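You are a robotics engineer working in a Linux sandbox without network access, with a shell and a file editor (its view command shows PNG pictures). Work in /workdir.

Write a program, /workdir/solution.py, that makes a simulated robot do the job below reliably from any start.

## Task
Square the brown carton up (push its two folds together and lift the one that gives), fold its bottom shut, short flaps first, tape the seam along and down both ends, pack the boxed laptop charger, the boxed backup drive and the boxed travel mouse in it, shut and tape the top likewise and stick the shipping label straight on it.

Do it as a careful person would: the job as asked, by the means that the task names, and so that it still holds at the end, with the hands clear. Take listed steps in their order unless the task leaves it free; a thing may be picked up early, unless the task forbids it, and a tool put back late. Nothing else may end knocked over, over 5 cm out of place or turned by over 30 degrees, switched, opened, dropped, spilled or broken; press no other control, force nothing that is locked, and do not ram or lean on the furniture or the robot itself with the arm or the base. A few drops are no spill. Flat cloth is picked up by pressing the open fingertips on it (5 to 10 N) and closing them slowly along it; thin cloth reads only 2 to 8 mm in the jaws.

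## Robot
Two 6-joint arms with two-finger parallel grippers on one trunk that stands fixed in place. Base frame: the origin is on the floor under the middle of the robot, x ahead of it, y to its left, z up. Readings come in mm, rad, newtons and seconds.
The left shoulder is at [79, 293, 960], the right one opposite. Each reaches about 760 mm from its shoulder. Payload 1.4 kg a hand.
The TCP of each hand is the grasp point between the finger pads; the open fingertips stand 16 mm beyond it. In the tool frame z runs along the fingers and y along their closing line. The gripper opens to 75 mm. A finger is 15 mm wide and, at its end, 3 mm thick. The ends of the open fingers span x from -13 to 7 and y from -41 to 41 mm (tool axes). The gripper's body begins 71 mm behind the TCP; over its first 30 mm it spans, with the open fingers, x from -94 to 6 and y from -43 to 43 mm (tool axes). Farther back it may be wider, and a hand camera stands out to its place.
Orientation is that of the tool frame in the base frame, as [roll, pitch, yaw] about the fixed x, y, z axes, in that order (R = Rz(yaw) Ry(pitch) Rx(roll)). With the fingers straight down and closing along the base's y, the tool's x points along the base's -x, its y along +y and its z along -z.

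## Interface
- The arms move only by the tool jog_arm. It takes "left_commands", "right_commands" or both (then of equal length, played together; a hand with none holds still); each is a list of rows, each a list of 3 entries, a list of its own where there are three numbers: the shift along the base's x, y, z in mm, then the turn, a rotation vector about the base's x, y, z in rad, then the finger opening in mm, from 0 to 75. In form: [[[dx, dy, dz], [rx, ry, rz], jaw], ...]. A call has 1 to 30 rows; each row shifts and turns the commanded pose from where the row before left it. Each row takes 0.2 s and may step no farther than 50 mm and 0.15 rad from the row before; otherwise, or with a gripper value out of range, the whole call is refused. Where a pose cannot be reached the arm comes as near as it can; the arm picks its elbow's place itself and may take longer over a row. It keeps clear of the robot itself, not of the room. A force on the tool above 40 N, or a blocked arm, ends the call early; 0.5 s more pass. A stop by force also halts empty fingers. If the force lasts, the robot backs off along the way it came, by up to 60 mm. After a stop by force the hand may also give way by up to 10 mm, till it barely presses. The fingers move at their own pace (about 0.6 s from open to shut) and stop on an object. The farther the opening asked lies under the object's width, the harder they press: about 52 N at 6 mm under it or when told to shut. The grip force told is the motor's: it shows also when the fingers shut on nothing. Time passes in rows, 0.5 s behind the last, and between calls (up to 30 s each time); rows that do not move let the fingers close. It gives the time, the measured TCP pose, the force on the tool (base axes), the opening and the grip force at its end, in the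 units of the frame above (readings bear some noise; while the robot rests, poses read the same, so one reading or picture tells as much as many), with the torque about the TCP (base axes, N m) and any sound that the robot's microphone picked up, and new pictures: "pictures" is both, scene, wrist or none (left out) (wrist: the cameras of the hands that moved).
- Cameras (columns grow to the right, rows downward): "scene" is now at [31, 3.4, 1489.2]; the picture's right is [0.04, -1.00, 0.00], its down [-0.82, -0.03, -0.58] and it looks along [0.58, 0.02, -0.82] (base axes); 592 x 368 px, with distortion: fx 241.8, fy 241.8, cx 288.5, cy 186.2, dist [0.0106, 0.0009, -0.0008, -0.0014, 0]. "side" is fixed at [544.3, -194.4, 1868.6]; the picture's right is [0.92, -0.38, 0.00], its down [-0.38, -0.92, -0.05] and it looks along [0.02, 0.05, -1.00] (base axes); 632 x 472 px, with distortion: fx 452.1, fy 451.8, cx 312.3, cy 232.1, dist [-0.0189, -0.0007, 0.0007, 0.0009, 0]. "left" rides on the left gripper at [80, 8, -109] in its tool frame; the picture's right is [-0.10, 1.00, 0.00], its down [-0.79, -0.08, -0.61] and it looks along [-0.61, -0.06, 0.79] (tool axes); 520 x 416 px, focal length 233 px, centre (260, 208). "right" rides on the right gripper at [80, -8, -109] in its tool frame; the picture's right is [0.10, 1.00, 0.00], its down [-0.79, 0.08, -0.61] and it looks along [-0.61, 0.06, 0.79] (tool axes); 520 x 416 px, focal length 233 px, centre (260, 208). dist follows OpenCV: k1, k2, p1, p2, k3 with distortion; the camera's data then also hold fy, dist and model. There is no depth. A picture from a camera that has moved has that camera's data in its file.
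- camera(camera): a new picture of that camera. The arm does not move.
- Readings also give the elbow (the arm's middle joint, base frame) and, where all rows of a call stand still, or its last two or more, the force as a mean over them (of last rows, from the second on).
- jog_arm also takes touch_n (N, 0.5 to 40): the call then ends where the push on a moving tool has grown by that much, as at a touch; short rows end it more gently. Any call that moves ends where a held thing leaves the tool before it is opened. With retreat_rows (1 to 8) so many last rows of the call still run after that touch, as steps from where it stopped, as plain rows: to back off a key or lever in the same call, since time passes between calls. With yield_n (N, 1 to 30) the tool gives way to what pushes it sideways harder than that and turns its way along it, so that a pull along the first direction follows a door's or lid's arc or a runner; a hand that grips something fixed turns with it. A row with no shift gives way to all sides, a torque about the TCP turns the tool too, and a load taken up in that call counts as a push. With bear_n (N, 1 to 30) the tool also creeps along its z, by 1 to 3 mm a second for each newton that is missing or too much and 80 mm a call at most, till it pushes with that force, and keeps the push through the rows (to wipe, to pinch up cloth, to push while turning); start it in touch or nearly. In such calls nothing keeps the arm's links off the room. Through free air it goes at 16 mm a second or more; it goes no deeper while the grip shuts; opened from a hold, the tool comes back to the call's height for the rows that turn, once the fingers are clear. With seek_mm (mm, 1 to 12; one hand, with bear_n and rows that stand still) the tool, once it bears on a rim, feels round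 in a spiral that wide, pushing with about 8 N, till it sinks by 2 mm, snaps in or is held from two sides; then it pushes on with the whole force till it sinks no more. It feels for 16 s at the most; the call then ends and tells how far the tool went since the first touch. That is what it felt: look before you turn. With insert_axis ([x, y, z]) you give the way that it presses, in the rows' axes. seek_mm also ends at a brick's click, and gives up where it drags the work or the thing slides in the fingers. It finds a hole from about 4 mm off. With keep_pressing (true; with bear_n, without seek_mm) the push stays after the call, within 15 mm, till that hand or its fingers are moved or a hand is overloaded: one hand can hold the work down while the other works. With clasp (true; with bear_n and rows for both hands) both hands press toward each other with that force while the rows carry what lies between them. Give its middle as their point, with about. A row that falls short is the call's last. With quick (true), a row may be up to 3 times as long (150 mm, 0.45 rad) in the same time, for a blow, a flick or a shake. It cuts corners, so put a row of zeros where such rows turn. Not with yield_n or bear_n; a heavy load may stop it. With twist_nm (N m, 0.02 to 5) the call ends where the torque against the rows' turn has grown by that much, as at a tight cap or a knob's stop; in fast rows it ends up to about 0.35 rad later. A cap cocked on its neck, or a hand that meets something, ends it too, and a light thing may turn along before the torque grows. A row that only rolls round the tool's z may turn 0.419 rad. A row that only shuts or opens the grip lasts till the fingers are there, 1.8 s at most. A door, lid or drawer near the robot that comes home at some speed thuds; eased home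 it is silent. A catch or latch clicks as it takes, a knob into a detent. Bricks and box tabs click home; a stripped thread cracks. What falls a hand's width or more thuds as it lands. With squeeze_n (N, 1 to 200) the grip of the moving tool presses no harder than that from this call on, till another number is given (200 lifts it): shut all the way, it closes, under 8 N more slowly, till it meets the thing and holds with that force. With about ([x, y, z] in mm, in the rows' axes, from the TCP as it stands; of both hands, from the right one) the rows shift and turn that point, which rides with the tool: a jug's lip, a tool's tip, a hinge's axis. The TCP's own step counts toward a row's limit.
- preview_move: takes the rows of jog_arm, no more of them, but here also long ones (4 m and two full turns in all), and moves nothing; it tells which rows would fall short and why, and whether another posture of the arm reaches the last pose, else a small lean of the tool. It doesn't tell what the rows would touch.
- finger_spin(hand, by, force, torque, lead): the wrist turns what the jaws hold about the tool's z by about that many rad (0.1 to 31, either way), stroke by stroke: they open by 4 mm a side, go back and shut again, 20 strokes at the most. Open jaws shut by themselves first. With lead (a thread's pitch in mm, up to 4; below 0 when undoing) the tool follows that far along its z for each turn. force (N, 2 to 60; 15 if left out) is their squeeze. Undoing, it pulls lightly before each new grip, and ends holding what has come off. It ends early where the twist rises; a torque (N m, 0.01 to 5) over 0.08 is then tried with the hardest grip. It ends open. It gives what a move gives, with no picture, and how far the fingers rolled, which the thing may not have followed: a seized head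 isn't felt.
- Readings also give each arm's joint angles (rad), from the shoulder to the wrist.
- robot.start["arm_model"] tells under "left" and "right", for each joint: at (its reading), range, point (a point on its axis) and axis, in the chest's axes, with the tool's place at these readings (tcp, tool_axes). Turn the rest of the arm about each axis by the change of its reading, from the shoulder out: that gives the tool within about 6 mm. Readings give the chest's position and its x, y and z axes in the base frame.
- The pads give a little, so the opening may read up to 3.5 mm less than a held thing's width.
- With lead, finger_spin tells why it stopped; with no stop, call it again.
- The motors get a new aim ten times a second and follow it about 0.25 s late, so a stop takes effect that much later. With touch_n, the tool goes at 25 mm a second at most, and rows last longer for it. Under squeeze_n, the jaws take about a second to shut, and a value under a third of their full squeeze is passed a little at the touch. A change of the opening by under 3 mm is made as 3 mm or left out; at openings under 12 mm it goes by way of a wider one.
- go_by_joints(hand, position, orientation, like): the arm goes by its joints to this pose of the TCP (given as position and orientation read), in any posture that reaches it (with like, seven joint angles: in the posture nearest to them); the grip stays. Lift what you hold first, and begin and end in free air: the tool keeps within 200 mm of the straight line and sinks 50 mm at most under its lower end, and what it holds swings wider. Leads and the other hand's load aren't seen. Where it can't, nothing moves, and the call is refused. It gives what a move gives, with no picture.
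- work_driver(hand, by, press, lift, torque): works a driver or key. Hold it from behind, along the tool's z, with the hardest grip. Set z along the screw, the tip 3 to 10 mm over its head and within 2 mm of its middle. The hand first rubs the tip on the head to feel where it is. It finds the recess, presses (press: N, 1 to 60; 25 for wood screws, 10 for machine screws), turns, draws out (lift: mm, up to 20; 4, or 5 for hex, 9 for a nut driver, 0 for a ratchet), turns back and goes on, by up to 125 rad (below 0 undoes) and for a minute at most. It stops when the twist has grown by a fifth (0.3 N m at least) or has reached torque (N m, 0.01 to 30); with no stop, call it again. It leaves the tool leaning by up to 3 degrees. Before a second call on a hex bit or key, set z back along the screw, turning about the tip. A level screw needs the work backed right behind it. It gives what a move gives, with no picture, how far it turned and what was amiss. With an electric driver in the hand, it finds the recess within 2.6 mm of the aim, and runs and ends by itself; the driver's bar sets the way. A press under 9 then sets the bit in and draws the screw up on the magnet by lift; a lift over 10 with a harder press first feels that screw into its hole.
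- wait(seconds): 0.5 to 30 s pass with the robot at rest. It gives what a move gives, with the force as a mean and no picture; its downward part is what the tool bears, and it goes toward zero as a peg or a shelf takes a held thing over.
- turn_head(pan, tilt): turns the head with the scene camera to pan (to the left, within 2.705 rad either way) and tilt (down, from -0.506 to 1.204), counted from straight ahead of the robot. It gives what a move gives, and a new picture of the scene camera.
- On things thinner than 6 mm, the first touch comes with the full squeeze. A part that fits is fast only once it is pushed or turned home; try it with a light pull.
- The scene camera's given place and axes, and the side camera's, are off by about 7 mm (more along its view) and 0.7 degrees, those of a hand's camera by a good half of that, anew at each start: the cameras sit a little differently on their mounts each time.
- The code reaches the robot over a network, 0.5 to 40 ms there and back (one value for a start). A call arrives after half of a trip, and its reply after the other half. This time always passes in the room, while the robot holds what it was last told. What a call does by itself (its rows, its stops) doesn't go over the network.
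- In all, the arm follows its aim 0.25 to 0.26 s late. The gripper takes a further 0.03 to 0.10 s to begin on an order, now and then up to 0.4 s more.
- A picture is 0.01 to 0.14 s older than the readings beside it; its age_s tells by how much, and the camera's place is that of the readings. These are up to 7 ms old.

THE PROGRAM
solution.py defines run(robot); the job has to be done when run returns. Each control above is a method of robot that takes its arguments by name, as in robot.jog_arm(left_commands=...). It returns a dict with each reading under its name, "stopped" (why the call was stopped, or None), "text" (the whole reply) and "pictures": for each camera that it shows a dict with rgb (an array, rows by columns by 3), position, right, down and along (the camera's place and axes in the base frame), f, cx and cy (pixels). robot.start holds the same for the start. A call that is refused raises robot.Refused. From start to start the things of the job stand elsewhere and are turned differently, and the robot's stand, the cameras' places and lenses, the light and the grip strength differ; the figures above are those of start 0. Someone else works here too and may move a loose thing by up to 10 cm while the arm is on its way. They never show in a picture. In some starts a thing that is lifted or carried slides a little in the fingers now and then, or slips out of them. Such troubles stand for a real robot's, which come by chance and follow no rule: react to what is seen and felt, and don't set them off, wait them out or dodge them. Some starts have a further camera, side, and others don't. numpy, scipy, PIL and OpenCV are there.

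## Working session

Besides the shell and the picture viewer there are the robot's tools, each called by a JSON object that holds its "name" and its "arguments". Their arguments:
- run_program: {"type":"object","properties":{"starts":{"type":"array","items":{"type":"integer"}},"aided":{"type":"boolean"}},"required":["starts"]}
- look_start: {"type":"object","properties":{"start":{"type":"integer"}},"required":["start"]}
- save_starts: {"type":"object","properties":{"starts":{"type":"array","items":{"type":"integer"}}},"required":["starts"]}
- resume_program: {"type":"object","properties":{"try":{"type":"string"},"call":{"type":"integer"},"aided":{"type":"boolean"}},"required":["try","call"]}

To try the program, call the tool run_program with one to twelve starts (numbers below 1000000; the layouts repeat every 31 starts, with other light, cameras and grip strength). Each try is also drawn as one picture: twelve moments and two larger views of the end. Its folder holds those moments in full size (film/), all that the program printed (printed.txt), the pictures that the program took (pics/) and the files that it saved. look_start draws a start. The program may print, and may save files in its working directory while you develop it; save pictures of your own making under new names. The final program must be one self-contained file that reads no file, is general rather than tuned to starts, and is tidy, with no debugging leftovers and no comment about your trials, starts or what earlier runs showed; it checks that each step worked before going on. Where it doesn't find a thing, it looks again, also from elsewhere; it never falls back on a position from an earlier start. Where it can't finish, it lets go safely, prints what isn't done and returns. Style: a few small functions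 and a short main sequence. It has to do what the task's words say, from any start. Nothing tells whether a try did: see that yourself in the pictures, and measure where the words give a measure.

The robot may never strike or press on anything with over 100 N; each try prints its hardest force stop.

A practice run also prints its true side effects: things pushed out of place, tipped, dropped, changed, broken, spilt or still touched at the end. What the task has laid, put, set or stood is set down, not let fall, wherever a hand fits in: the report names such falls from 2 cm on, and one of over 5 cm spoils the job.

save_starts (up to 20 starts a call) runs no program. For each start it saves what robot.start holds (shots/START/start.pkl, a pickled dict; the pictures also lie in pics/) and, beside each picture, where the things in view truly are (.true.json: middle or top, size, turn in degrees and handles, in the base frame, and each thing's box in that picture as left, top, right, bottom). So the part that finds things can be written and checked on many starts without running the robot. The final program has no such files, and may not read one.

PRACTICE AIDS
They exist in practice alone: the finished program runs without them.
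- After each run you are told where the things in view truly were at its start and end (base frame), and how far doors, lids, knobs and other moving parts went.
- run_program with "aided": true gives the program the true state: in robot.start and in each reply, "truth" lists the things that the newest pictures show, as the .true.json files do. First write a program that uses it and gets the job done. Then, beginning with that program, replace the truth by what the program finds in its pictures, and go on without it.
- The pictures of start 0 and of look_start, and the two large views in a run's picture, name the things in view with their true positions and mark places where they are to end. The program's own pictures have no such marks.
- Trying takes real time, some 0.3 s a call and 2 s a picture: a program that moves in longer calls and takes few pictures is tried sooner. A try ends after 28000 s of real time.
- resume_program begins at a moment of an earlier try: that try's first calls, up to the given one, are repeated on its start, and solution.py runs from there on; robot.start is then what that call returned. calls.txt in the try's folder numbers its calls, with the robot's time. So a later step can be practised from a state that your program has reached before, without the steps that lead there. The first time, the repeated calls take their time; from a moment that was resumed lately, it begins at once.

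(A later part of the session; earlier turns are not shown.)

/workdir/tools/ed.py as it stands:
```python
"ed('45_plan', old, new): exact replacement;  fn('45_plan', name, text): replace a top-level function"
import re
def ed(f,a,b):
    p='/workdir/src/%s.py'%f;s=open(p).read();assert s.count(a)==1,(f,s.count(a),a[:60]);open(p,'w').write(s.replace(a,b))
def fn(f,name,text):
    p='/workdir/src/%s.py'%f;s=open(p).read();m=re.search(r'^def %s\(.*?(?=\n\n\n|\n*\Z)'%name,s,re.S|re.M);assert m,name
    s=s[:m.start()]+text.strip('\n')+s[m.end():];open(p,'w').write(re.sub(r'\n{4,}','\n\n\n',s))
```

{"name": "run_program", "arguments": {"starts": [0,2,9,13,7,17], "aided": true}}

```text
start 0: the program ran to its end; ended at 814 s after 467 calls; force stops 0; side effects: none; picture: runs/108_start0/film.png
truly, at the start (base frame, mm): brown carton middle [526.0, -158.0, 742.0], turned -86.0 degrees; boxed laptop charger middle [401.0, 106.0, 757.0], turned 69.0 degrees; brown carton inside top [486.0, -161.0, 818.0], turned -86.0 degrees; boxed backup drive middle [509.0, 51.0, 752.0], turned 73.0 degrees; boxed travel mouse middle [490.0, 237.0, 758.0], turned 179.0 degrees; shipping label middle [607.0, 66.0, 815.0], turned -94.0 degrees; brown carton left bottom flap middle [444.0, -134.0, 748.0], turned to 0.0 degrees (shut 90.0, open 0.0); brown carton front bottom flap middle [442.0, -165.0, 742.0], turned to 0.0 degrees (shut 90.0, open 0.0); brown carton back bottom flap middle [454.0, -314.0, 751.0], turned to 0.0 degrees (shut 90.0, open 0.0); brown carton left wall middle [523.0, -128.0, 748.0], turned to 2.0 degrees (shut 90.0, open 0.0); label feeder middle [633.0, 64.0, 777.0], turned -94.0 degrees; brown carton back wall middle [537.0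, -308.0, 751.0], turned to 178.0 degrees (shut 90.0, open 0.0); brown carton left top flap middle [603.0, -122.0, 748.0], turned to 0.0 degrees (shut 90.0, open 0.0); brown carton front top flap middle [609.0, -152.0, 742.0], turned to 0.0 degrees (shut 90.0, open 0.0); brown carton back top flap middle [621.0, -301.0, 751.0], turned to 0.0 degrees (shut 90.0, open 0.0)
truly, at the end (base frame, mm): brown carton middle [514.0, -111.0, 787.0], turned -48.0 degrees; boxed laptop charger middle [436.0, -192.0, 764.0], turned 130.0 degrees; brown carton inside top [457.0, -162.0, 748.0], turned -48.0 degrees; boxed backup drive middle [509.0, 51.0, 752.0], turned 73.0 degrees; boxed travel mouse middle [490.0, 237.0, 758.0], turned 179.0 degrees; shipping label middle [607.0, 66.0, 815.0], turned -94.0 degrees
truly, parts that move: brown carton left bottom flap turns from 90 (shut) to 0 (open) degrees: 0 at the start, 0 to 90 on the way, 89.9 at the end; brown carton front bottom flap turns from 90 (shut) to 0 (open) degrees: 0 at the start, -7.3 to 90.3 on the way, 90.2 at the end; brown carton back bottom flap turns from 90 (shut) to 0 (open) degrees: 0 at the start, -24.2 to 90.3 on the way, 90.2 at the end; brown carton left wall turns from 90 (shut) to 0 (open) degrees: 2 at the start, 2 to 135 on the way, 87.4 at the end; brown carton back wall turns from 90 (shut) to 0 (open) degrees: 178 at the start, 45 to 178 on the way, 92.6 at the end; brown carton left top flap turns from 90 (shut) to 0 (open) degrees: 0 at the start, 0 to 1.2 on the way, 0.1 at the end; brown carton front top flap turns from 90 (shut) to 0 (open) degrees: 0 at the start, -27.6 to 3.9 on the way, -6.3 at the end; brown carton back top flap turns from 90 (shut) to 0 (open) degrees: 0 at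 the start, -0.4 to 1.1 on the way, 1 at the end

start 2: the program ran to its end; ended at 482 s after 273 calls; force stops 0; side effects: carton front bottom is still touched; ct gun is still touched; picture: runs/108_start2/film.png
truly, at the start (base frame, mm): brown carton middle [477.0, -145.0, 742.0], turned -115.0 degrees; boxed laptop charger middle [405.0, 26.0, 757.0], turned 12.0 degrees; brown carton inside top [441.0, -128.0, 818.0], turned -115.0 degrees; boxed backup drive middle [463.0, 131.0, 752.0], turned 98.0 degrees; boxed travel mouse middle [397.0, 286.0, 758.0], turned -178.0 degrees; shipping label middle [585.0, 103.0, 815.0], turned -60.0 degrees; brown carton front bottom flap middle [401.0, -109.0, 742.0], turned to 0.0 degrees (shut 90.0, open 0.0); brown carton left bottom flap middle [418.0, -84.0, 748.0], turned to 0.0 degrees (shut 90.0, open 0.0); brown carton back bottom flap middle [337.0, -244.0, 751.0], turned to 0.0 degrees (shut 90.0, open 0.0); brown carton left wall middle [490.0, -118.0, 748.0], turned to 2.0 degrees (shut 90.0, open 0.0); brown carton back wall middle [413.0, -280.0, 751.0], turned to 178.0 degrees (shut 90.0, open 0.0); label feeder middle [608.0, 116.0, 777.0], turned -60.0 degrees; brown carton left top flap middle [562.0, -152.0, 748.0], turned to 0.0 degrees (shut 90.0, open 0.0); brown carton front top flap middle [553.0, -181.0, 742.0], turned to 0.0 degrees (shut 90.0, open 0.0); brown carton back top flap middle [488.0, -316.0, 751.0], turned to 0.0 degrees (shut 90.0, open 0.0)
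truly, at the end (base frame, mm): brown carton middle [408.0, -236.0, 861.0], turned -55.0 degrees; boxed laptop charger middle [405.0, 28.0, 757.0], turned 10.0 degrees; brown carton inside top [471.0, -191.0, 901.0], turned -55.0 degrees; boxed backup drive middle [463.0, 131.0, 752.0], turned 98.0 degrees; boxed travel mouse middle [397.0, 286.0, 758.0], turned -178.0 degrees; shipping label middle [585.0, 103.0, 815.0], turned -60.0 degrees; brown carton left bottom flap middle [432.0, -138.0, 903.0], turned to 90.0 degrees (shut 90.0, open 0.0); brown carton left wall middle [411.0, -106.0, 861.0], turned to 87.8 degrees (shut 90.0, open 0.0); brown carton front bottom flap middle [439.0, -214.0, 907.0], turned to 90.3 degrees (shut 90.0, open 0.0); brown carton back bottom flap middle [506.0, -174.0, 907.0], turned to 90.3 degrees (shut 90.0, open 0.0); red tape gun middle [525.0, -267.0, 1057.0], turned 113.0 degrees; brown carton back wall middle [537.0, -152.0, 861.0], turned to 92.2 degrees (shut 90.0, open 0.0); brown carton right bottom flap middle [513.0, -249.0, 903.0], turned to 90.0 degrees (shut 90.0, open 0.0); brown carton left top flap middle [411.0, -106.0, 782.0], turned to 0.1 degrees (shut 90.0, open 0.0); brown carton back top flap middle [536.0, -152.0, 778.0], turned to 0.6 degrees (shut 90.0, open 0.0); brown carton front top flap middle [408.0, -236.0, 778.0], turned to -0.2 degrees (shut 90.0, open 0.0)
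truly, parts that move: brown carton front bottom flap turns from 90 (shut) to 0 (open) degrees: 0 at the start, -7.6 to 90.3 on the way, 90.3 at the end; brown carton left bottom flap turns from 90 (shut) to 0 (open) degrees: 0 at the start, 0 to 90 on the way, 90 at the end; brown carton back bottom flap turns from 90 (shut) to 0 (open) degrees: 0 at the start, -24.3 to 90.3 on the way, 90.3 at the end; brown carton left wall turns from 90 (shut) to 0 (open) degrees: 2 at the start, 2 to 135 on the way, 87.8 at the end; brown carton back wall turns from 90 (shut) to 0 (open) degrees: 178 at the start, 45 to 178 on the way, 92.2 at the end; brown carton left top flap turns from 90 (shut) to 0 (open) degrees: 0 at the start, 0 to 7.3 on the way, 0.1 at the end; brown carton front top flap turns from 90 (shut) to 0 (open) degrees: 0 at the start, -3.4 to 4 on the way, -0.2 at the end; brown carton back top flap turns from 90 (shut) to 0 (open) degrees: 0 at the start, 0 to 1.5 on the way, 0.6 at the end

start 9: the program ran to its end; ended at 252 s after 122 calls; force stops 0; side effects: carton right is still touched; carton back is still touched; picture: runs/108_start9/film.png
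truly, at the start (base frame, mm): brown carton middle [480.0, -138.0, 742.0], turned -53.0 degrees; boxed laptop charger middle [412.0, 84.0, 757.0], turned -99.0 degrees; brown carton inside top [448.0, -162.0, 818.0], turned -53.0 degrees; boxed backup drive middle [546.0, 54.0, 752.0], turned -34.0 degrees; boxed travel mouse middle [464.0, 217.0, 758.0], turned -104.0 degrees; shipping label middle [662.0, 112.0, 815.0], turned -94.0 degrees; brown carton left bottom flap middle [398.0, -163.0, 748.0], turned to 0.0 degrees (shut 90.0, open 0.0); brown carton front bottom flap middle [413.0, -189.0, 742.0], turned to 0.0 degrees (shut 90.0, open 0.0); brown carton left wall middle [462.0, -114.0, 748.0], turned to 2.0 degrees (shut 90.0, open 0.0); brown carton left top flap middle [525.0, -66.0, 748.0], turned to 0.0 degrees (shut 90.0, open 0.0); brown carton front top flap middle [547.0, -88.0, 742.0], turned to 0.0 degrees (shut 90.0, open 0.0); brown carton back bottom flap middle [504.0, -308.0, 751.0], turned to 0.0 degrees (shut 90.0, open 0.0); brown carton back wall middle [571.0, -258.0, 751.0], turned to 178.0 degrees (shut 90.0, open 0.0); brown carton back top flap middle [637.0, -207.0, 751.0], turned to 0.0 degrees (shut 90.0, open 0.0); label feeder middle [688.0, 110.0, 777.0], turned -94.0 degrees
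truly, at the end (base frame, mm): brown carton middle [449.0, -152.0, 742.0], turned -99.0 degrees; boxed laptop charger middle [412.0, 84.0, 757.0], turned -99.0 degrees; brown carton inside top [409.0, -146.0, 819.0], turned -99.0 degrees; boxed backup drive middle [547.0, 55.0, 752.0], turned -33.0 degrees; boxed travel mouse middle [464.0, 217.0, 758.0], turned -104.0 degrees; shipping label middle [662.0, 112.0, 815.0], turned -94.0 degrees; brown carton left wall middle [466.0, -42.0, 819.0], turned to 92.8 degrees (shut 90.0, open 0.0); brown carton right wall middle [433.0, -254.0, 819.0], turned to 92.8 degrees (shut 90.0, open 0.0); brown carton left bottom flap middle [387.0, -30.0, 819.0], turned to 0.0 degrees (shut 90.0, open 0.0); brown carton left top flap middle [545.0, -55.0, 819.0], turned to 0.4 degrees (shut 90.0, open 0.0); brown carton back wall middle [450.0, -144.0, 895.0], turned to 87.2 degrees (shut 90.0, open 0.0); brown carton right bottom flap middle [354.0, -241.0, 818.0], turned to 0.0 degrees (shut 90.0, open 0.0); brown carton right top flap middle [511.0, -266.0, 818.0], turned to -0.1 degrees (shut 90.0, open 0.0); brown carton back bottom flap middle [367.0, -131.0, 895.0], turned to 0.0 degrees (shut 90.0, open 0.0); brown carton back top flap middle [533.0, -157.0, 895.0], turned to 0.5 degrees (shut 90.0, open 0.0); brown carton front bottom flap middle [366.0, -139.0, 742.0], turned to -0.0 degrees (shut 90.0, open 0.0)
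truly, parts that move: brown carton left bottom flap turns from 90 (shut) to 0 (open) degrees: 0 at the start, 0 to 0 on the way, 0 at the end; brown carton front bottom flap turns from 90 (shut) to 0 (open) degrees: 0 at the start, 0 to 0 on the way, -0 at the end; brown carton left wall turns from 90 (shut) to 0 (open) degrees: 2 at the start, 2 to 93.8 on the way, 92.8 at the end; brown carton left top flap turns from 90 (shut) to 0 (open) degrees: 0 at the start, 0 to 0.4 on the way, 0.4 at the end; brown carton front top flap turns from 90 (shut) to 0 (open) degrees: 0 at the start, 0 to 0 on the way, -0 at the end; brown carton back bottom flap turns from 90 (shut) to 0 (open) degrees: 0 at the start, 0 to 0 on the way, 0 at the end; brown carton back wall turns from 90 (shut) to 0 (open) degrees: 178 at the start, 86.2 to 178 on the way, 87.2 at the end; brown carton back top flap turns from 90 (shut) to 0 (open) degrees: 0 at the start, 0 to 0.5 on the way, 0.5 at the end

start 13: the program ran to its end; ended at 1344 s after 804 calls; force stops 0; side effects: none; picture: runs/108_start13/film.png
truly, at the start (base frame, mm): boxed laptop charger middle [324.0, 47.0, 757.0], turned -87.0 degrees; brown carton inside top [420.0, -121.0, 818.0], turned -131.0 degrees; boxed backup drive middle [408.0, 85.0, 752.0], turned -102.0 degrees; boxed travel mouse middle [334.0, 256.0, 758.0], turned -113.0 degrees; shipping label middle [535.0, 115.0, 815.0], turned -72.0 degrees; brown carton back bottom flap middle [288.0, -204.0, 751.0], turned to 0.0 degrees (shut 90.0, open 0.0); brown carton front bottom flap middle [387.0, -92.0, 742.0], turned to 0.0 degrees (shut 90.0, open 0.0); brown carton left bottom flap middle [410.0, -72.0, 748.0],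 turned to 0.0 degrees (shut 90.0, open 0.0); brown carton right bottom flap middle [271.0, -230.0, 744.0], turned to -0.0 degrees (shut 90.0, open 0.0); brown carton back wall middle [351.0, -260.0, 751.0], turned to 178.0 degrees (shut 90.0, open 0.0); brown carton left wall middle [470.0, -125.0, 748.0], turned to 2.0 degrees (shut 90.0, open 0.0); brown carton back top flap middle [414.0, -315.0, 751.0], turned to 0.0 degrees (shut 90.0, open 0.0); label feeder middle [560.0, 123.0, 777.0], turned -72.0 degrees; brown carton front top flap middle [513.0, -203.0, 742.0], turned to 0.0 degrees (shut 90.0, open 0.0); brown carton left top flap middle [530.0, -177.0, 748.0], turned to 0.0 degrees (shut 90.0, open 0.0)
truly, at the end (base frame, mm): brown carton middle [514.0, -108.0, 787.0], turned -52.0 degrees; shipping label middle [442.0, -164.0, 836.0], turned -142.0 degrees
truly, parts that move: brown carton back bottom flap turns from 90 (shut) to 0 (open) degrees: 0 at the start, -23.7 to 90.3 on the way, 90 at the end; brown carton front bottom flap turns from 90 (shut) to 0 (open) degrees: 0 at the start, -7.3 to 90.3 on the way, 90 at the end; brown carton left bottom flap turns from 90 (shut) to 0 (open) degrees: 0 at the start, 0 to 94.3 on the way, 89.7 at the end; brown carton right bottom flap turns from 90 (shut) to 0 (open) degrees: -0 at the start, -0.1 to 94.4 on the way, 89.7 at the end; brown carton back wall turns from 90 (shut) to 0 (open) degrees: 178 at the start, 45 to 178 on the way, 92.6 at the end; brown carton left wall turns from 90 (shut) to 0 (open) degrees: 2 at the start, 2 to 135 on the way, 87.4 at the end; brown carton back top flap turns from 90 (shut) to 0 (open) degrees: 0 at the start, -8 to 90.3 on the way, 90.1 at the end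; brown carton front top flap turns from 90 (shut) to 0 (open) degrees: 0 at the start, -26.1 to 90.3 on the way, 90 at the end

start 7: the program ran to its end; ended at 487 s after 274 calls; force stops 0; side effects: carton front bottom is still touched; ct gun is still touched; picture: runs/108_start7/film.png
truly, at the start (base frame, mm): brown carton middle [408.0, -149.0, 742.0], turned -79.0 degrees; boxed laptop charger middle [348.0, 95.0, 757.0], turned -79.0 degrees; brown carton inside top [369.0, -156.0, 818.0], turned -79.0 degrees; boxed backup drive middle [454.0, 88.0, 752.0], turned -91.0 degrees; boxed travel mouse middle [418.0, 230.0, 758.0], turned -144.0 degrees; shipping label middle [581.0, 83.0, 815.0], turned -72.0 degrees; brown carton left bottom flap middle [324.0, -135.0, 748.0], turned to 0.0 degrees (shut 90.0, open 0.0); brown carton front bottom flap middle [326.0, -165.0, 742.0], turned to 0.0 degrees (shut 90.0, open 0.0); brown carton left wall middle [402.0, -119.0, 748.0], turned to 2.0 degrees (shut 90.0, open 0.0); brown carton left top flap middle [480.0, -103.0, 748.0], turned to 0.0 degrees (shut 90.0, open 0.0); brown carton front top flap middle [490.0, -132.0, 742.0], turned to 0.0 degrees (shut 90.0, open 0.0); brown carton back bottom flap middle [355.0, -312.0, 751.0], turned to 0.0 degrees (shut 90.0, open 0.0); brown carton back wall middle [437.0, -295.0, 751.0], turned to 178.0 degrees (shut 90.0, open 0.0); label feeder middle [606.0, 91.0, 777.0], turned -72.0 degrees; brown carton back top flap middle [520.0, -279.0, 751.0], turned to 0.0 degrees (shut 90.0, open 0.0)
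truly, at the end (base frame, mm): brown carton middle [401.0, -226.0, 861.0], turned -56.0 degrees; boxed laptop charger middle [348.0, 95.0, 757.0], turned -79.0 degrees; brown carton inside top [464.0, -182.0, 901.0], turned -56.0 degrees; boxed backup drive middle [454.0, 88.0, 752.0], turned -91.0 degrees; boxed travel mouse middle [418.0, 230.0, 758.0], turned -144.0 degrees; shipping label middle [581.0, 83.0, 815.0], turned -72.0 degrees; brown carton left bottom flap middle [426.0, -129.0, 903.0], turned to 90.0 degrees (shut 90.0, open 0.0); brown carton back bottom flap middle [500.0, -166.0, 907.0], turned to 90.1 degrees (shut 90.0, open 0.0); brown carton front bottom flap middle [433.0, -204.0, 907.0], turned to 90.3 degrees (shut 90.0, open 0.0); brown carton left wall middle [406.0, -97.0, 861.0], turned to 87.4 degrees (shut 90.0, open 0.0); red tape gun middle [516.0, -262.0, 1057.0], turned 115.0 degrees; brown carton back wall middle [532.0, -144.0, 861.0], turned to 92.6 degrees (shut 90.0, open 0.0); brown carton right bottom flap middle [506.0, -241.0, 903.0], turned to 90.0 degrees (shut 90.0, open 0.0); brown carton left top flap middle [406.0, -97.0, 782.0], turned to 0.1 degrees (shut 90.0, open 0.0); brown carton back top flap middle [531.0, -144.0, 778.0], turned to 0.9 degrees (shut 90.0, open 0.0); brown carton front top flap middle [401.0, -226.0, 778.0], turned to -0.3 degrees (shut 90.0, open 0.0)
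truly, parts that move: brown carton left bottom flap turns from 90 (shut) to 0 (open) degrees: 0 at the start, 0 to 90 on the way, 90 at the end; brown carton front bottom flap turns from 90 (shut) to 0 (open) degrees: 0 at the start, -7.5 to 90.3 on the way, 90.3 at the end; brown carton left wall turns from 90 (shut) to 0 (open) degrees: 2 at the start, 2 to 135 on the way, 87.4 at the end; brown carton left top flap turns from 90 (shut) to 0 (open) degrees: 0 at the start, 0 to 8.4 on the way, 0.1 at the end; brown carton front top flap turns from 90 (shut) to 0 (open) degrees: 0 at the start, -3.3 to 3.9 on the way, -0.3 at the end; brown carton back bottom flap turns from 90 (shut) to 0 (open) degrees: 0 at the start, -24.7 to 90.3 on the way, 90.1 at the end; brown carton back wall turns from 90 (shut) to 0 (open) degrees: 178 at the start, 45 to 178 on the way, 92.6 at the end; brown carton back top flap turns from 90 (shut) to 0 (open) degrees: 0 at the start, -4.5 to 2.6 on the way, 0.9 at the end

start 17: the program ran to its end; ended at 222 s after 108 calls; force stops 0; side effects: carton right is still touched; carton back is still touched; carton left is still touched; picture: runs/108_start17/film.png
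truly, at the start (base frame, mm): boxed laptop charger middle [420.0, 90.0, 757.0], turned -90.0 degrees; brown carton inside top [460.0, -198.0, 818.0], turned -72.0 degrees; boxed backup drive middle [534.0, 77.0, 752.0], turned -148.0 degrees; boxed travel mouse middle [430.0, 212.0, 758.0], turned -159.0 degrees; shipping label middle [651.0, 66.0, 815.0], turned -92.0 degrees; brown carton left bottom flap middle [412.0, -182.0, 748.0], turned to 0.0 degrees (shut 90.0, open 0.0); brown carton front bottom flap middle [418.0, -212.0, 742.0], turned to 0.0 degrees (shut 90.0, open 0.0); brown carton left wall middle [488.0, -157.0, 748.0], turned to 2.0 degrees (shut 90.0, open 0.0); brown carton back bottom flap middle [465.0, -354.0, 751.0], turned to 0.0 degrees (shut 90.0, open 0.0); brown carton back wall middle [545.0, -328.0, 751.0], turned to 178.0 degrees (shut 90.0, open 0.0); brown carton left top flap middle [564.0, -132.0, 748.0], turned to 0.0 degrees (shut 90.0, open 0.0); brown carton front top flap middle [577.0, -159.0, 742.0], turned to 0.0 degrees (shut 90.0, open 0.0); brown carton back top flap middle [624.0, -302.0, 751.0], turned to 0.0 degrees (shut 90.0, open 0.0)
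truly, at the end (base frame, mm): brown carton middle [461.0, -140.0, 743.0], turned -89.0 degrees; boxed laptop charger middle [420.0, 90.0, 757.0], turned -90.0 degrees; brown carton inside top [421.0, -141.0, 820.0], turned -89.0 degrees; boxed backup drive middle [534.0, 77.0, 752.0], turned -148.0 degrees; boxed travel mouse middle [430.0, 212.0, 758.0], turned -159.0 degrees; shipping label middle [651.0, 66.0, 815.0], turned -92.0 degrees; brown carton left wall middle [460.0, -30.0, 821.0], turned to 92.7 degrees (shut 90.0, open 0.0); brown carton right wall middle [462.0, -244.0, 819.0], turned to 92.7 degrees (shut 90.0, open 0.0); brown carton left bottom flap middle [380.0, -31.0, 821.0], turned to -0.0 degrees (shut 90.0, open 0.0); brown carton left top flap middle [540.0, -29.0, 821.0], turned to 0.0 degrees (shut 90.0, open 0.0); brown carton right bottom flap middle [382.0, -245.0, 819.0], turned to -0.0 degrees (shut 90.0, open 0.0); brown carton back wall middle [461.0, -134.0, 896.0], turned to 87.3 degrees (shut 90.0, open 0.0); brown carton right top flap middle [542.0, -243.0, 819.0], turned to -0.1 degrees (shut 90.0, open 0.0); brown carton back bottom flap middle [377.0, -135.0, 896.0], turned to 0.0 degrees (shut 90.0, open 0.0); brown carton front bottom flap middle [377.0, -141.0, 743.0], turned to 0.1 degrees (shut 90.0, open 0.0); brown carton back top flap middle [545.0, -133.0, 896.0], turned to 0.5 degrees (shut 90.0, open 0.0)
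truly, parts that move: brown carton left bottom flap turns from 90 (shut) to 0 (open) degrees: 0 at the start, 0 to 0 on the way, -0 at the end; brown carton front bottom flap turns from 90 (shut) to 0 (open) degrees: 0 at the start, 0 to 0.1 on the way, 0.1 at the end; brown carton left wall turns from 90 (shut) to 0 (open) degrees: 2 at the start, 2 to 92.7 on the way, 92.7 at the end; brown carton back bottom flap turns from 90 (shut) to 0 (open) degrees: 0 at the start, 0 to 0 on the way, 0 at the end; brown carton back wall turns from 90 (shut) to 0 (open) degrees: 178 at the start, 87.3 to 178 on the way, 87.3 at the end; brown carton left top flap turns from 90 (shut) to 0 (open) degrees: 0 at the start, 0 to 0 on the way, 0 at the end; brown carton front top flap turns from 90 (shut) to 0 (open) degrees: 0 at the start, 0 to 0 on the way, 0 at the end; brown carton back top flap turns from 90 (shut) to 0 (open) degrees: 0 at the start, 0 to 0.5 on the way, 0.5 at the end
```

```bash
cd /workdir; tools/sm 108 "FAILED|RETRY|TROUBLE|^anchor|   \?|# way|cracked|> (open|away|far down)" 210
```

```text
== 108_start0 6 turn the carton over call 403 t 709.4
 ? left joints allow a turn about the tool's z of: [1.92, -1.92]
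 ? right joints allow a turn about the tool's z of: [1.92, -1.92]
anchor [1 1 4] 113.3 time: 113.3|left_position: [430.9, 303.1, 1343.2]|left_orientation: [2.613, 1.525, 2.609]|left_contact_force: [-0.1, -1, -1.5]|left_ft_torque: [-0.01, -0.04, 0.03]|left_finger_gap: 75.0|lef
anchor [1 2 4] 115.5 time: 115.5|left_position: [430.3, 302.7, 1342.4]|left_orientation: [2.67, 1.52, 2.667]|left_contact_force: [-1, 0, -0.8]|left_ft_torque: [0, -0.04, 0.04]|left_finger_gap: 75.0|left_gripper
 # cracked True [441. -153.6 -92.7 13.1]
 > open [410 -229 861] yaw -49 tilt 90 bbf=79 lbf=88.5 lw=87.4 rbf=89.4 
 > away [399 -219 869] yaw -53 tilt 90 bbf=83.8 lbf=89 lw=87.4 rbf=89.5 
 > far down [400 -225 861] yaw -53 tilt 90 bbf=90.3 lbf=90 lw=87.6 rbf=90 
 # way left 2 -4 [58, 16]
 # RETRY drive the left hand finds no room
 # RETRY drive the left hand finds no room
 # RETRY drive the left hand finds no room
FAILED Trouble('the left hand finds no room') [('steps', 128), ('pack_all', 1883), ('persist', 1060), ('pack', 1874), ('hand_over', 1847), ('pick_item', 1816)]
== 108_start13 12 put the tape gun back call 804 t 1343.5
 ? left joints allow a turn about the tool's z of: [1.92, -1.92]
 ? right joints allow a turn about the tool's z of: [1.92, -1.92]
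anchor [1 2 4] 111.3 time: 111.3|left_position: [431.1, 300.2, 1342.1]|left_orientation: [-3.045, 1.532, -3.049]|left_contact_force: [-0.7, -0.7, -2.1]|left_ft_torque: [0.04, -0.01, -0.01]|left_finger_gap: 75.0
anchor [1 1 4] 113.2 time: 113.2|left_position: [431.1, 300.3, 1340.4]|left_orientation: [-3.06, 1.526, -3.063]|left_contact_force: [0.3, 0.2, -1.2]|left_ft_torque: [0, -0.04, 0.02]|left_finger_gap: 75.0|left_g
 # cracked True [447.2 -160.3 -98.4 13.7]
 > open [408 -220 861] yaw -50 tilt 90 bbf=78.2 lbf=88.4 lw=87.4 rbf=89.4 
 > away [397 -209 866] yaw -52 tilt 90 bbf=81.3 lbf=88.8 lw=87.4 rbf=89.5 
 > far down [397 -213 861] yaw -52 tilt 90 bbf=90.3 lbf=90 lw=87.4 rbf=90 
 > open [519 -118 787] yaw -50 tilt 90 fbf=90 ftf=77.5 lbf=89.7 ltf=89.4 lw=87.4 rbf=89.7 rtf=88.4 
 > away [508 -113 787] yaw -50 tilt 90 fbf=90 ftf=75.6 lbf=89.7 ltf=89.3 lw=87.4 rbf=89.7 rtf=88.1 
 > far down [508 -113 787] yaw -50 tilt 90 fbf=90 ftf=90.3 lbf=89.7 ltf=90 lw=87.4 rbf=89.7 rtf=90 
 ? stopped in row 6 (right hand): the held thing left the tool; the commanded pose is now the measured one
 TROUBLE stopped in row 6 (right hand): the held thing left the tool; the commanded pose is now the measured [] [array([409, -617, 810])]
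 # RETRY gun stopped in row 6 (right hand): the held thing left the tool; the commanded pose is now the measured one
== 108_start17 0 find the things call 42 t 109.7
 ? left joints allow a turn about the tool's z of: [1.92, -1.92]
 ? right joints allow a turn about the tool's z of: [1.92, -1.92]
anchor [0 -1 4] 111.5 time: 111.5|left_position: [433, 298.4, 1338.9]|left_orientation: [-3.004, 1.515, -3.014]|left_contact_force: [0.4, 0.7, -1.5]|left_ft_torque: [-0.03, -0.01, -0.01]|left_finger_gap: 74.9|l
anchor [1 -1 4] 113.4 time: 113.4|left_position: [432.7, 298.3, 1337.5]|left_orientation: [-3.018, 1.508, -3.027]|left_contact_force: [0, 0.4, -1.4]|left_ft_torque: [-0.02, -0.04, -0.05]|left_finger_gap: 74.9|l
 # cracked True [459.8 -140.6 -92. 11.9]
 ? stopped in row 2 (right hand): the held thing left the tool; the commanded pose is now the measured one
 TROUBLE stopped in row 2 (right hand): the held thing left the tool; the commanded pose is now the measured [] [array([454, -38, 737])]
FAILED Trouble('stopped in row 2 (right hand): the held thing left the tool; the commanded pose is now the measured one') [('steps', 128), ('square_up', 1311), ('fold_over', 1291), ('move', 680), ('play', 27), 
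== 108_start2 4 fold the long bottom flaps call 236 t 430.3
 ? left joints allow a turn about the tool's z of: [1.92, -1.92]
 ? right joints allow a turn about the tool's z of: [1.92, -1.92]
anchor [1 -1 3] 110.9 time: 110.9|left_position: [420, 299.2, 1354.8]|left_orientation: [-0.169, 1.564, -0.173]|left_contact_force: [-0.9, -0.1, -1.5]|left_ft_torque: [-0.01, -0.02, -0.04]|left_finger_gap: 75.0
anchor [0 -2 4] 112.7 time: 112.7|left_position: [419.5, 299.7, 1354.1]|left_orientation: [-0.295, 1.567, -0.298]|left_contact_force: [-0.5, -0.2, -1.3]|left_ft_torque: [-0.03, -0.01, 0.01]|left_finger_gap: 75.
 # cracked True [441.4 -157.2 -93.6 12.1]
 > open [411 -245 861] yaw -50 tilt 90 bbf=78.1 lbf=88.4 lw=87.4 rbf=89.4 
 > away [398 -236 867] yaw -53 tilt 90 bbf=82 lbf=88.8 lw=87.4 rbf=89.5 
 > far down [398 -235 866] yaw -53 tilt 90 bbf=90.3 lbf=90 lw=87.4 rbf=90 
FAILED Trouble('the left hand finds no room') [('steps', 128), ('tape_seam', 1698), ('hold_beside_seam', 1671), ('choose', 839)]
== 108_start7 4 fold the long bottom flaps call 238 t 435.3
 ? left joints allow a turn about the tool's z of: [1.92, -1.92]
 ? right joints allow a turn about the tool's z of: [1.92, -1.92]
anchor [1 1 4] 111.8 time: 111.8|left_position: [424.5, 299.3, 1350.6]|left_orientation: [-1.688, 1.527, -1.686]|left_contact_force: [0.1, -0.4, -1.2]|left_ft_torque: [-0.02, 0.01, 0.01]|left_finger_gap: 75.1|l
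anchor [1 1 4] 113.7 time: 113.7|left_position: [424.1, 300.1, 1349.5]|left_orientation: [-1.839, 1.517, -1.841]|left_contact_force: [-0.5, 0, -0.7]|left_ft_torque: [0.03, -0.03, 0]|left_finger_gap: 75.1|left_g
 # cracked True [443. -150.1 -89.8 13.5]
 > open [406 -232 861] yaw -53 tilt 90 bbf=79 lbf=88.5 lw=87.4 rbf=89.4 
 > away [398 -223 865] yaw -55 tilt 90 bbf=80.6 lbf=88.7 lw=87.4 rbf=89.5 
 > far down [399 -226 861] yaw -55 tilt 90 bbf=90.3 lbf=90 lw=87.4 rbf=90 
FAILED Trouble('the left hand finds no room') [('steps', 128), ('tape_seam', 1698), ('hold_beside_seam', 1671), ('choose', 839)]
== 108_start9 0 find the things call 42 t 110.4
 ? left joints allow a turn about the tool's z of: [1.92, -1.92]
 ? right joints allow a turn about the tool's z of: [1.92, -1.92]
anchor [0 -1 3] 112.3 time: 112.3|left_position: [416.5, 299.6, 1359.5]|left_orientation: [1.094, 1.527, 1.084]|left_contact_force: [-1, 0.2, -1.4]|left_ft_torque: [0, -0.02, 0]|left_finger_gap: 75.0|left_gripp
anchor [1 0 4] 114.3 time: 114.3|left_position: [416.5, 300.4, 1358.6]|left_orientation: [1.217, 1.529, 1.206]|left_contact_force: [-0.2, 0.1, -1.7]|left_ft_torque: [-0.02, 0.02, -0.02]|left_finger_gap: 75.0|le
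 # cracked True [451.7 -152.5 -98.2 10.4]
 ? stopped in row 4 (right hand): the held thing left the tool; the commanded pose is now the measured one
 TROUBLE stopped in row 4 (right hand): the held thing left the tool; the commanded pose is now the measured [] [array([467, -16, 800])]
FAILED Trouble('stopped in row 4 (right hand): the held thing left the tool; the commanded pose is now the measured one') [('steps', 128), ('square_up', 1311), ('fold_over', 1292), ('move', 680), ('play', 27), 
```

View /workdir/runs/108_start13/film.png

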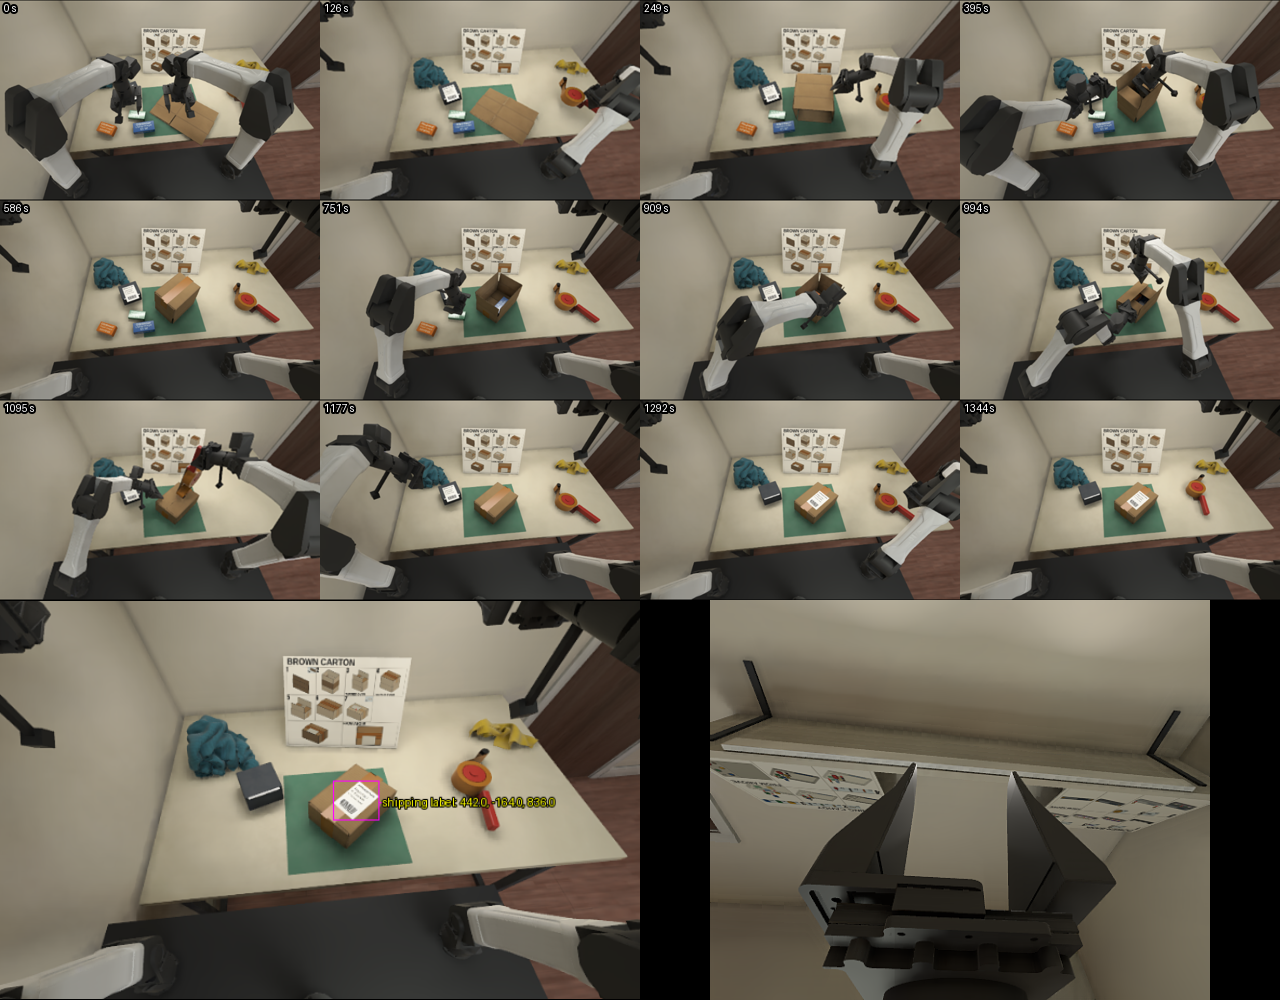

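```bash
cd /workdir; f(){ sed -E 's/ +/ /g; s/\[ /[/g' | cut -c1-150; }; for s in 9 17; do tail -9 runs/108_start$s/log.txt | grep -v "FAILED\|  ?" | f; done; echo 13; grep -B7 -A12 "TROUBLE" runs/108_start13/log.txt | grep -v "  ?" | f; grep -h "left away" runs/*/log.txt | f | tail -5; grep -n "" build/job.py | sed -n 1288,1293p
```

```text
crack:1269 241 r [411 -441 826] e [0 -1 -3] [0 0 -1] F [0 -1 -1] g34 
 # cracked True [451.7 -152.5 -98.2 10.4]
fold_over:1288 244 r [416 -392 767] e [0 5 0] [1 0 0] F [0 -2 0] g34 
fold_over:1289 249 r [431 -257 872] e [-6 2 -3] [1 1 1] F [0 -2 4] g35 
fold_over:1291 250 l [458 -49 736] e [-2 5 -8] [2 0 0] F [0 2 -2] g0 
 TROUBLE stopped in row 4 (right hand): the held thing left the tool; the commanded pose is now the measured [] [array([467, -16, 800])]
 > [449 -152 742] yaw -99.0 tilt 0 lw=92.8 
crack:1268 212 r [450 -403 779] e [-3 3 4] [1 0 -1] F [-2 2 0] g0 
crack:1269 213 r [454 -427 827] e [1 1 -3] [1 0 0] F [0 0 -1] g34 
 # cracked True [459.8 -140.6 -92. 11.9]
fold_over:1288 216 r [447 -380 770] e [-4 6 -1] [2 1 0] F [1 -4 0] g34 
fold_over:1289 220 r [465 -267 869] e [9 -20 -6] [-4 -5 3] F [0 -12 7] g53 
 TROUBLE stopped in row 2 (right hand): the held thing left the tool; the commanded pose is now the measured [] [array([454, -38, 737])]
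 > [461 -140 743] yaw -89.0 tilt 1 lw=92.7 
13
go:889 1292 r [347 -681 855] e [-2 2 1] [0 0 -1] F [-2 3 -1] g60 
 # confirm gun 0.63 [424.2 -604. 32.4] [425. -605. 30.]
 # fit 0.6 [424.3 -603.7 31.4]
take_gun:1081 1295 r [346 -679 771] e [-2 2 2] [0 0 1] F [1 0 0] g60 
take_gun:1082 1296 r [345 -681 770] e [-2 1 1] [0 0 0] F [0 0 1] g22 
take_gun:1087 1298 r [343 -678 809] e [-4 4 -5] [0 0 0] F [0 0 -4] g22 
 TROUBLE stopped in row 6 (right hand): the held thing left the tool; the commanded pose is now the measured [] [array([409, -617, 810])]
 # RETRY gun stopped in row 6 (right hand): the held thing left the tool; the commanded pose is now the measured one
succeeds:29 1301 r [409 -616 809] e [0 0 -1] [0 0 -1] F [1 -1 0] g15 
succeeds:29 1302 r [397 -618 874] e [-1 0 -5] [0 0 -1] F [1 0 0] g15 
go:889 1307 r [439 -299 1335] e [-1 1 -2] [-1 1 0] F [1 -1 0] g15 
 # ease right 25 (-18, 55, 0)
go:889 1312 r [263 -576 961] e [0 -3 2] [-1 0 -1] F [0 0 0] g74 
go:889 1317 r [439 -300 1335] e [0 0 -3] [-1 1 0] F [0 0 -1] g74 
 # find gun [450. -600. 24.] 0.58
 # ease right 10 (23, 80, 0)
go:889 1322 r [364 -663 857] e [0 0 3] [-1 0 -1] F [-1 1 -1] g60 
 # confirm gun 0.65 [451.7 -597.2 23. ] [450. -595. 24.]
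 # fit 0.63 [450.6 -596.9 23. ]
 > left away [350 -179 861] yaw -70.0 tilt 90 bbf=80.4 lbf=88.7 lw=87.4 rbf=89.5 
 > left away [350 -179 861] yaw -70.0 tilt 90 bbf=80.6 lbf=88.7 lw=87.4 rbf=89.5 
 > left away [374 -209 861] yaw -52.0 tilt 90 bbf=80.7 lbf=88.7 lw=87.4 rbf=89.5 
 > left away [528 -134 787] yaw -58.0 tilt 90 bbf=90.0 btf=-1.6 fbf=90.0 ftf=76.5 lbf=89.7 ltf=89.3 lw=88.0 rbf=89.7 rtf=88.4 
 > left away [495 -120 787] yaw -57.0 tilt 90 bbf=90.0 fbf=90.0 ftf=55.4 lbf=89.7 ltf=88.6 lw=88.0 rbf=89.7 rtf=86.1 
1288:    bot.move(15, right=[fork(pose[3], ZERO, 25), fork(pose[3], ZERO), fork(pose[3], -5 * u)])
1289:    bot.move(10, right=[fork(angle, -5 * u) for angle in np.linspace(pose[3], 75, 5)[1:]]
1290:             + [fork(90, -4 * u - 8 * Z)])
1291:    bot.move(left=bot.shifted('left', -6 * u + 4 * Z, force=ZERO))
1292:    bot.move(left=bot.shifted('left', -70 * u + 100 * Z))
1293:    go(bot, 'left', REST)
```

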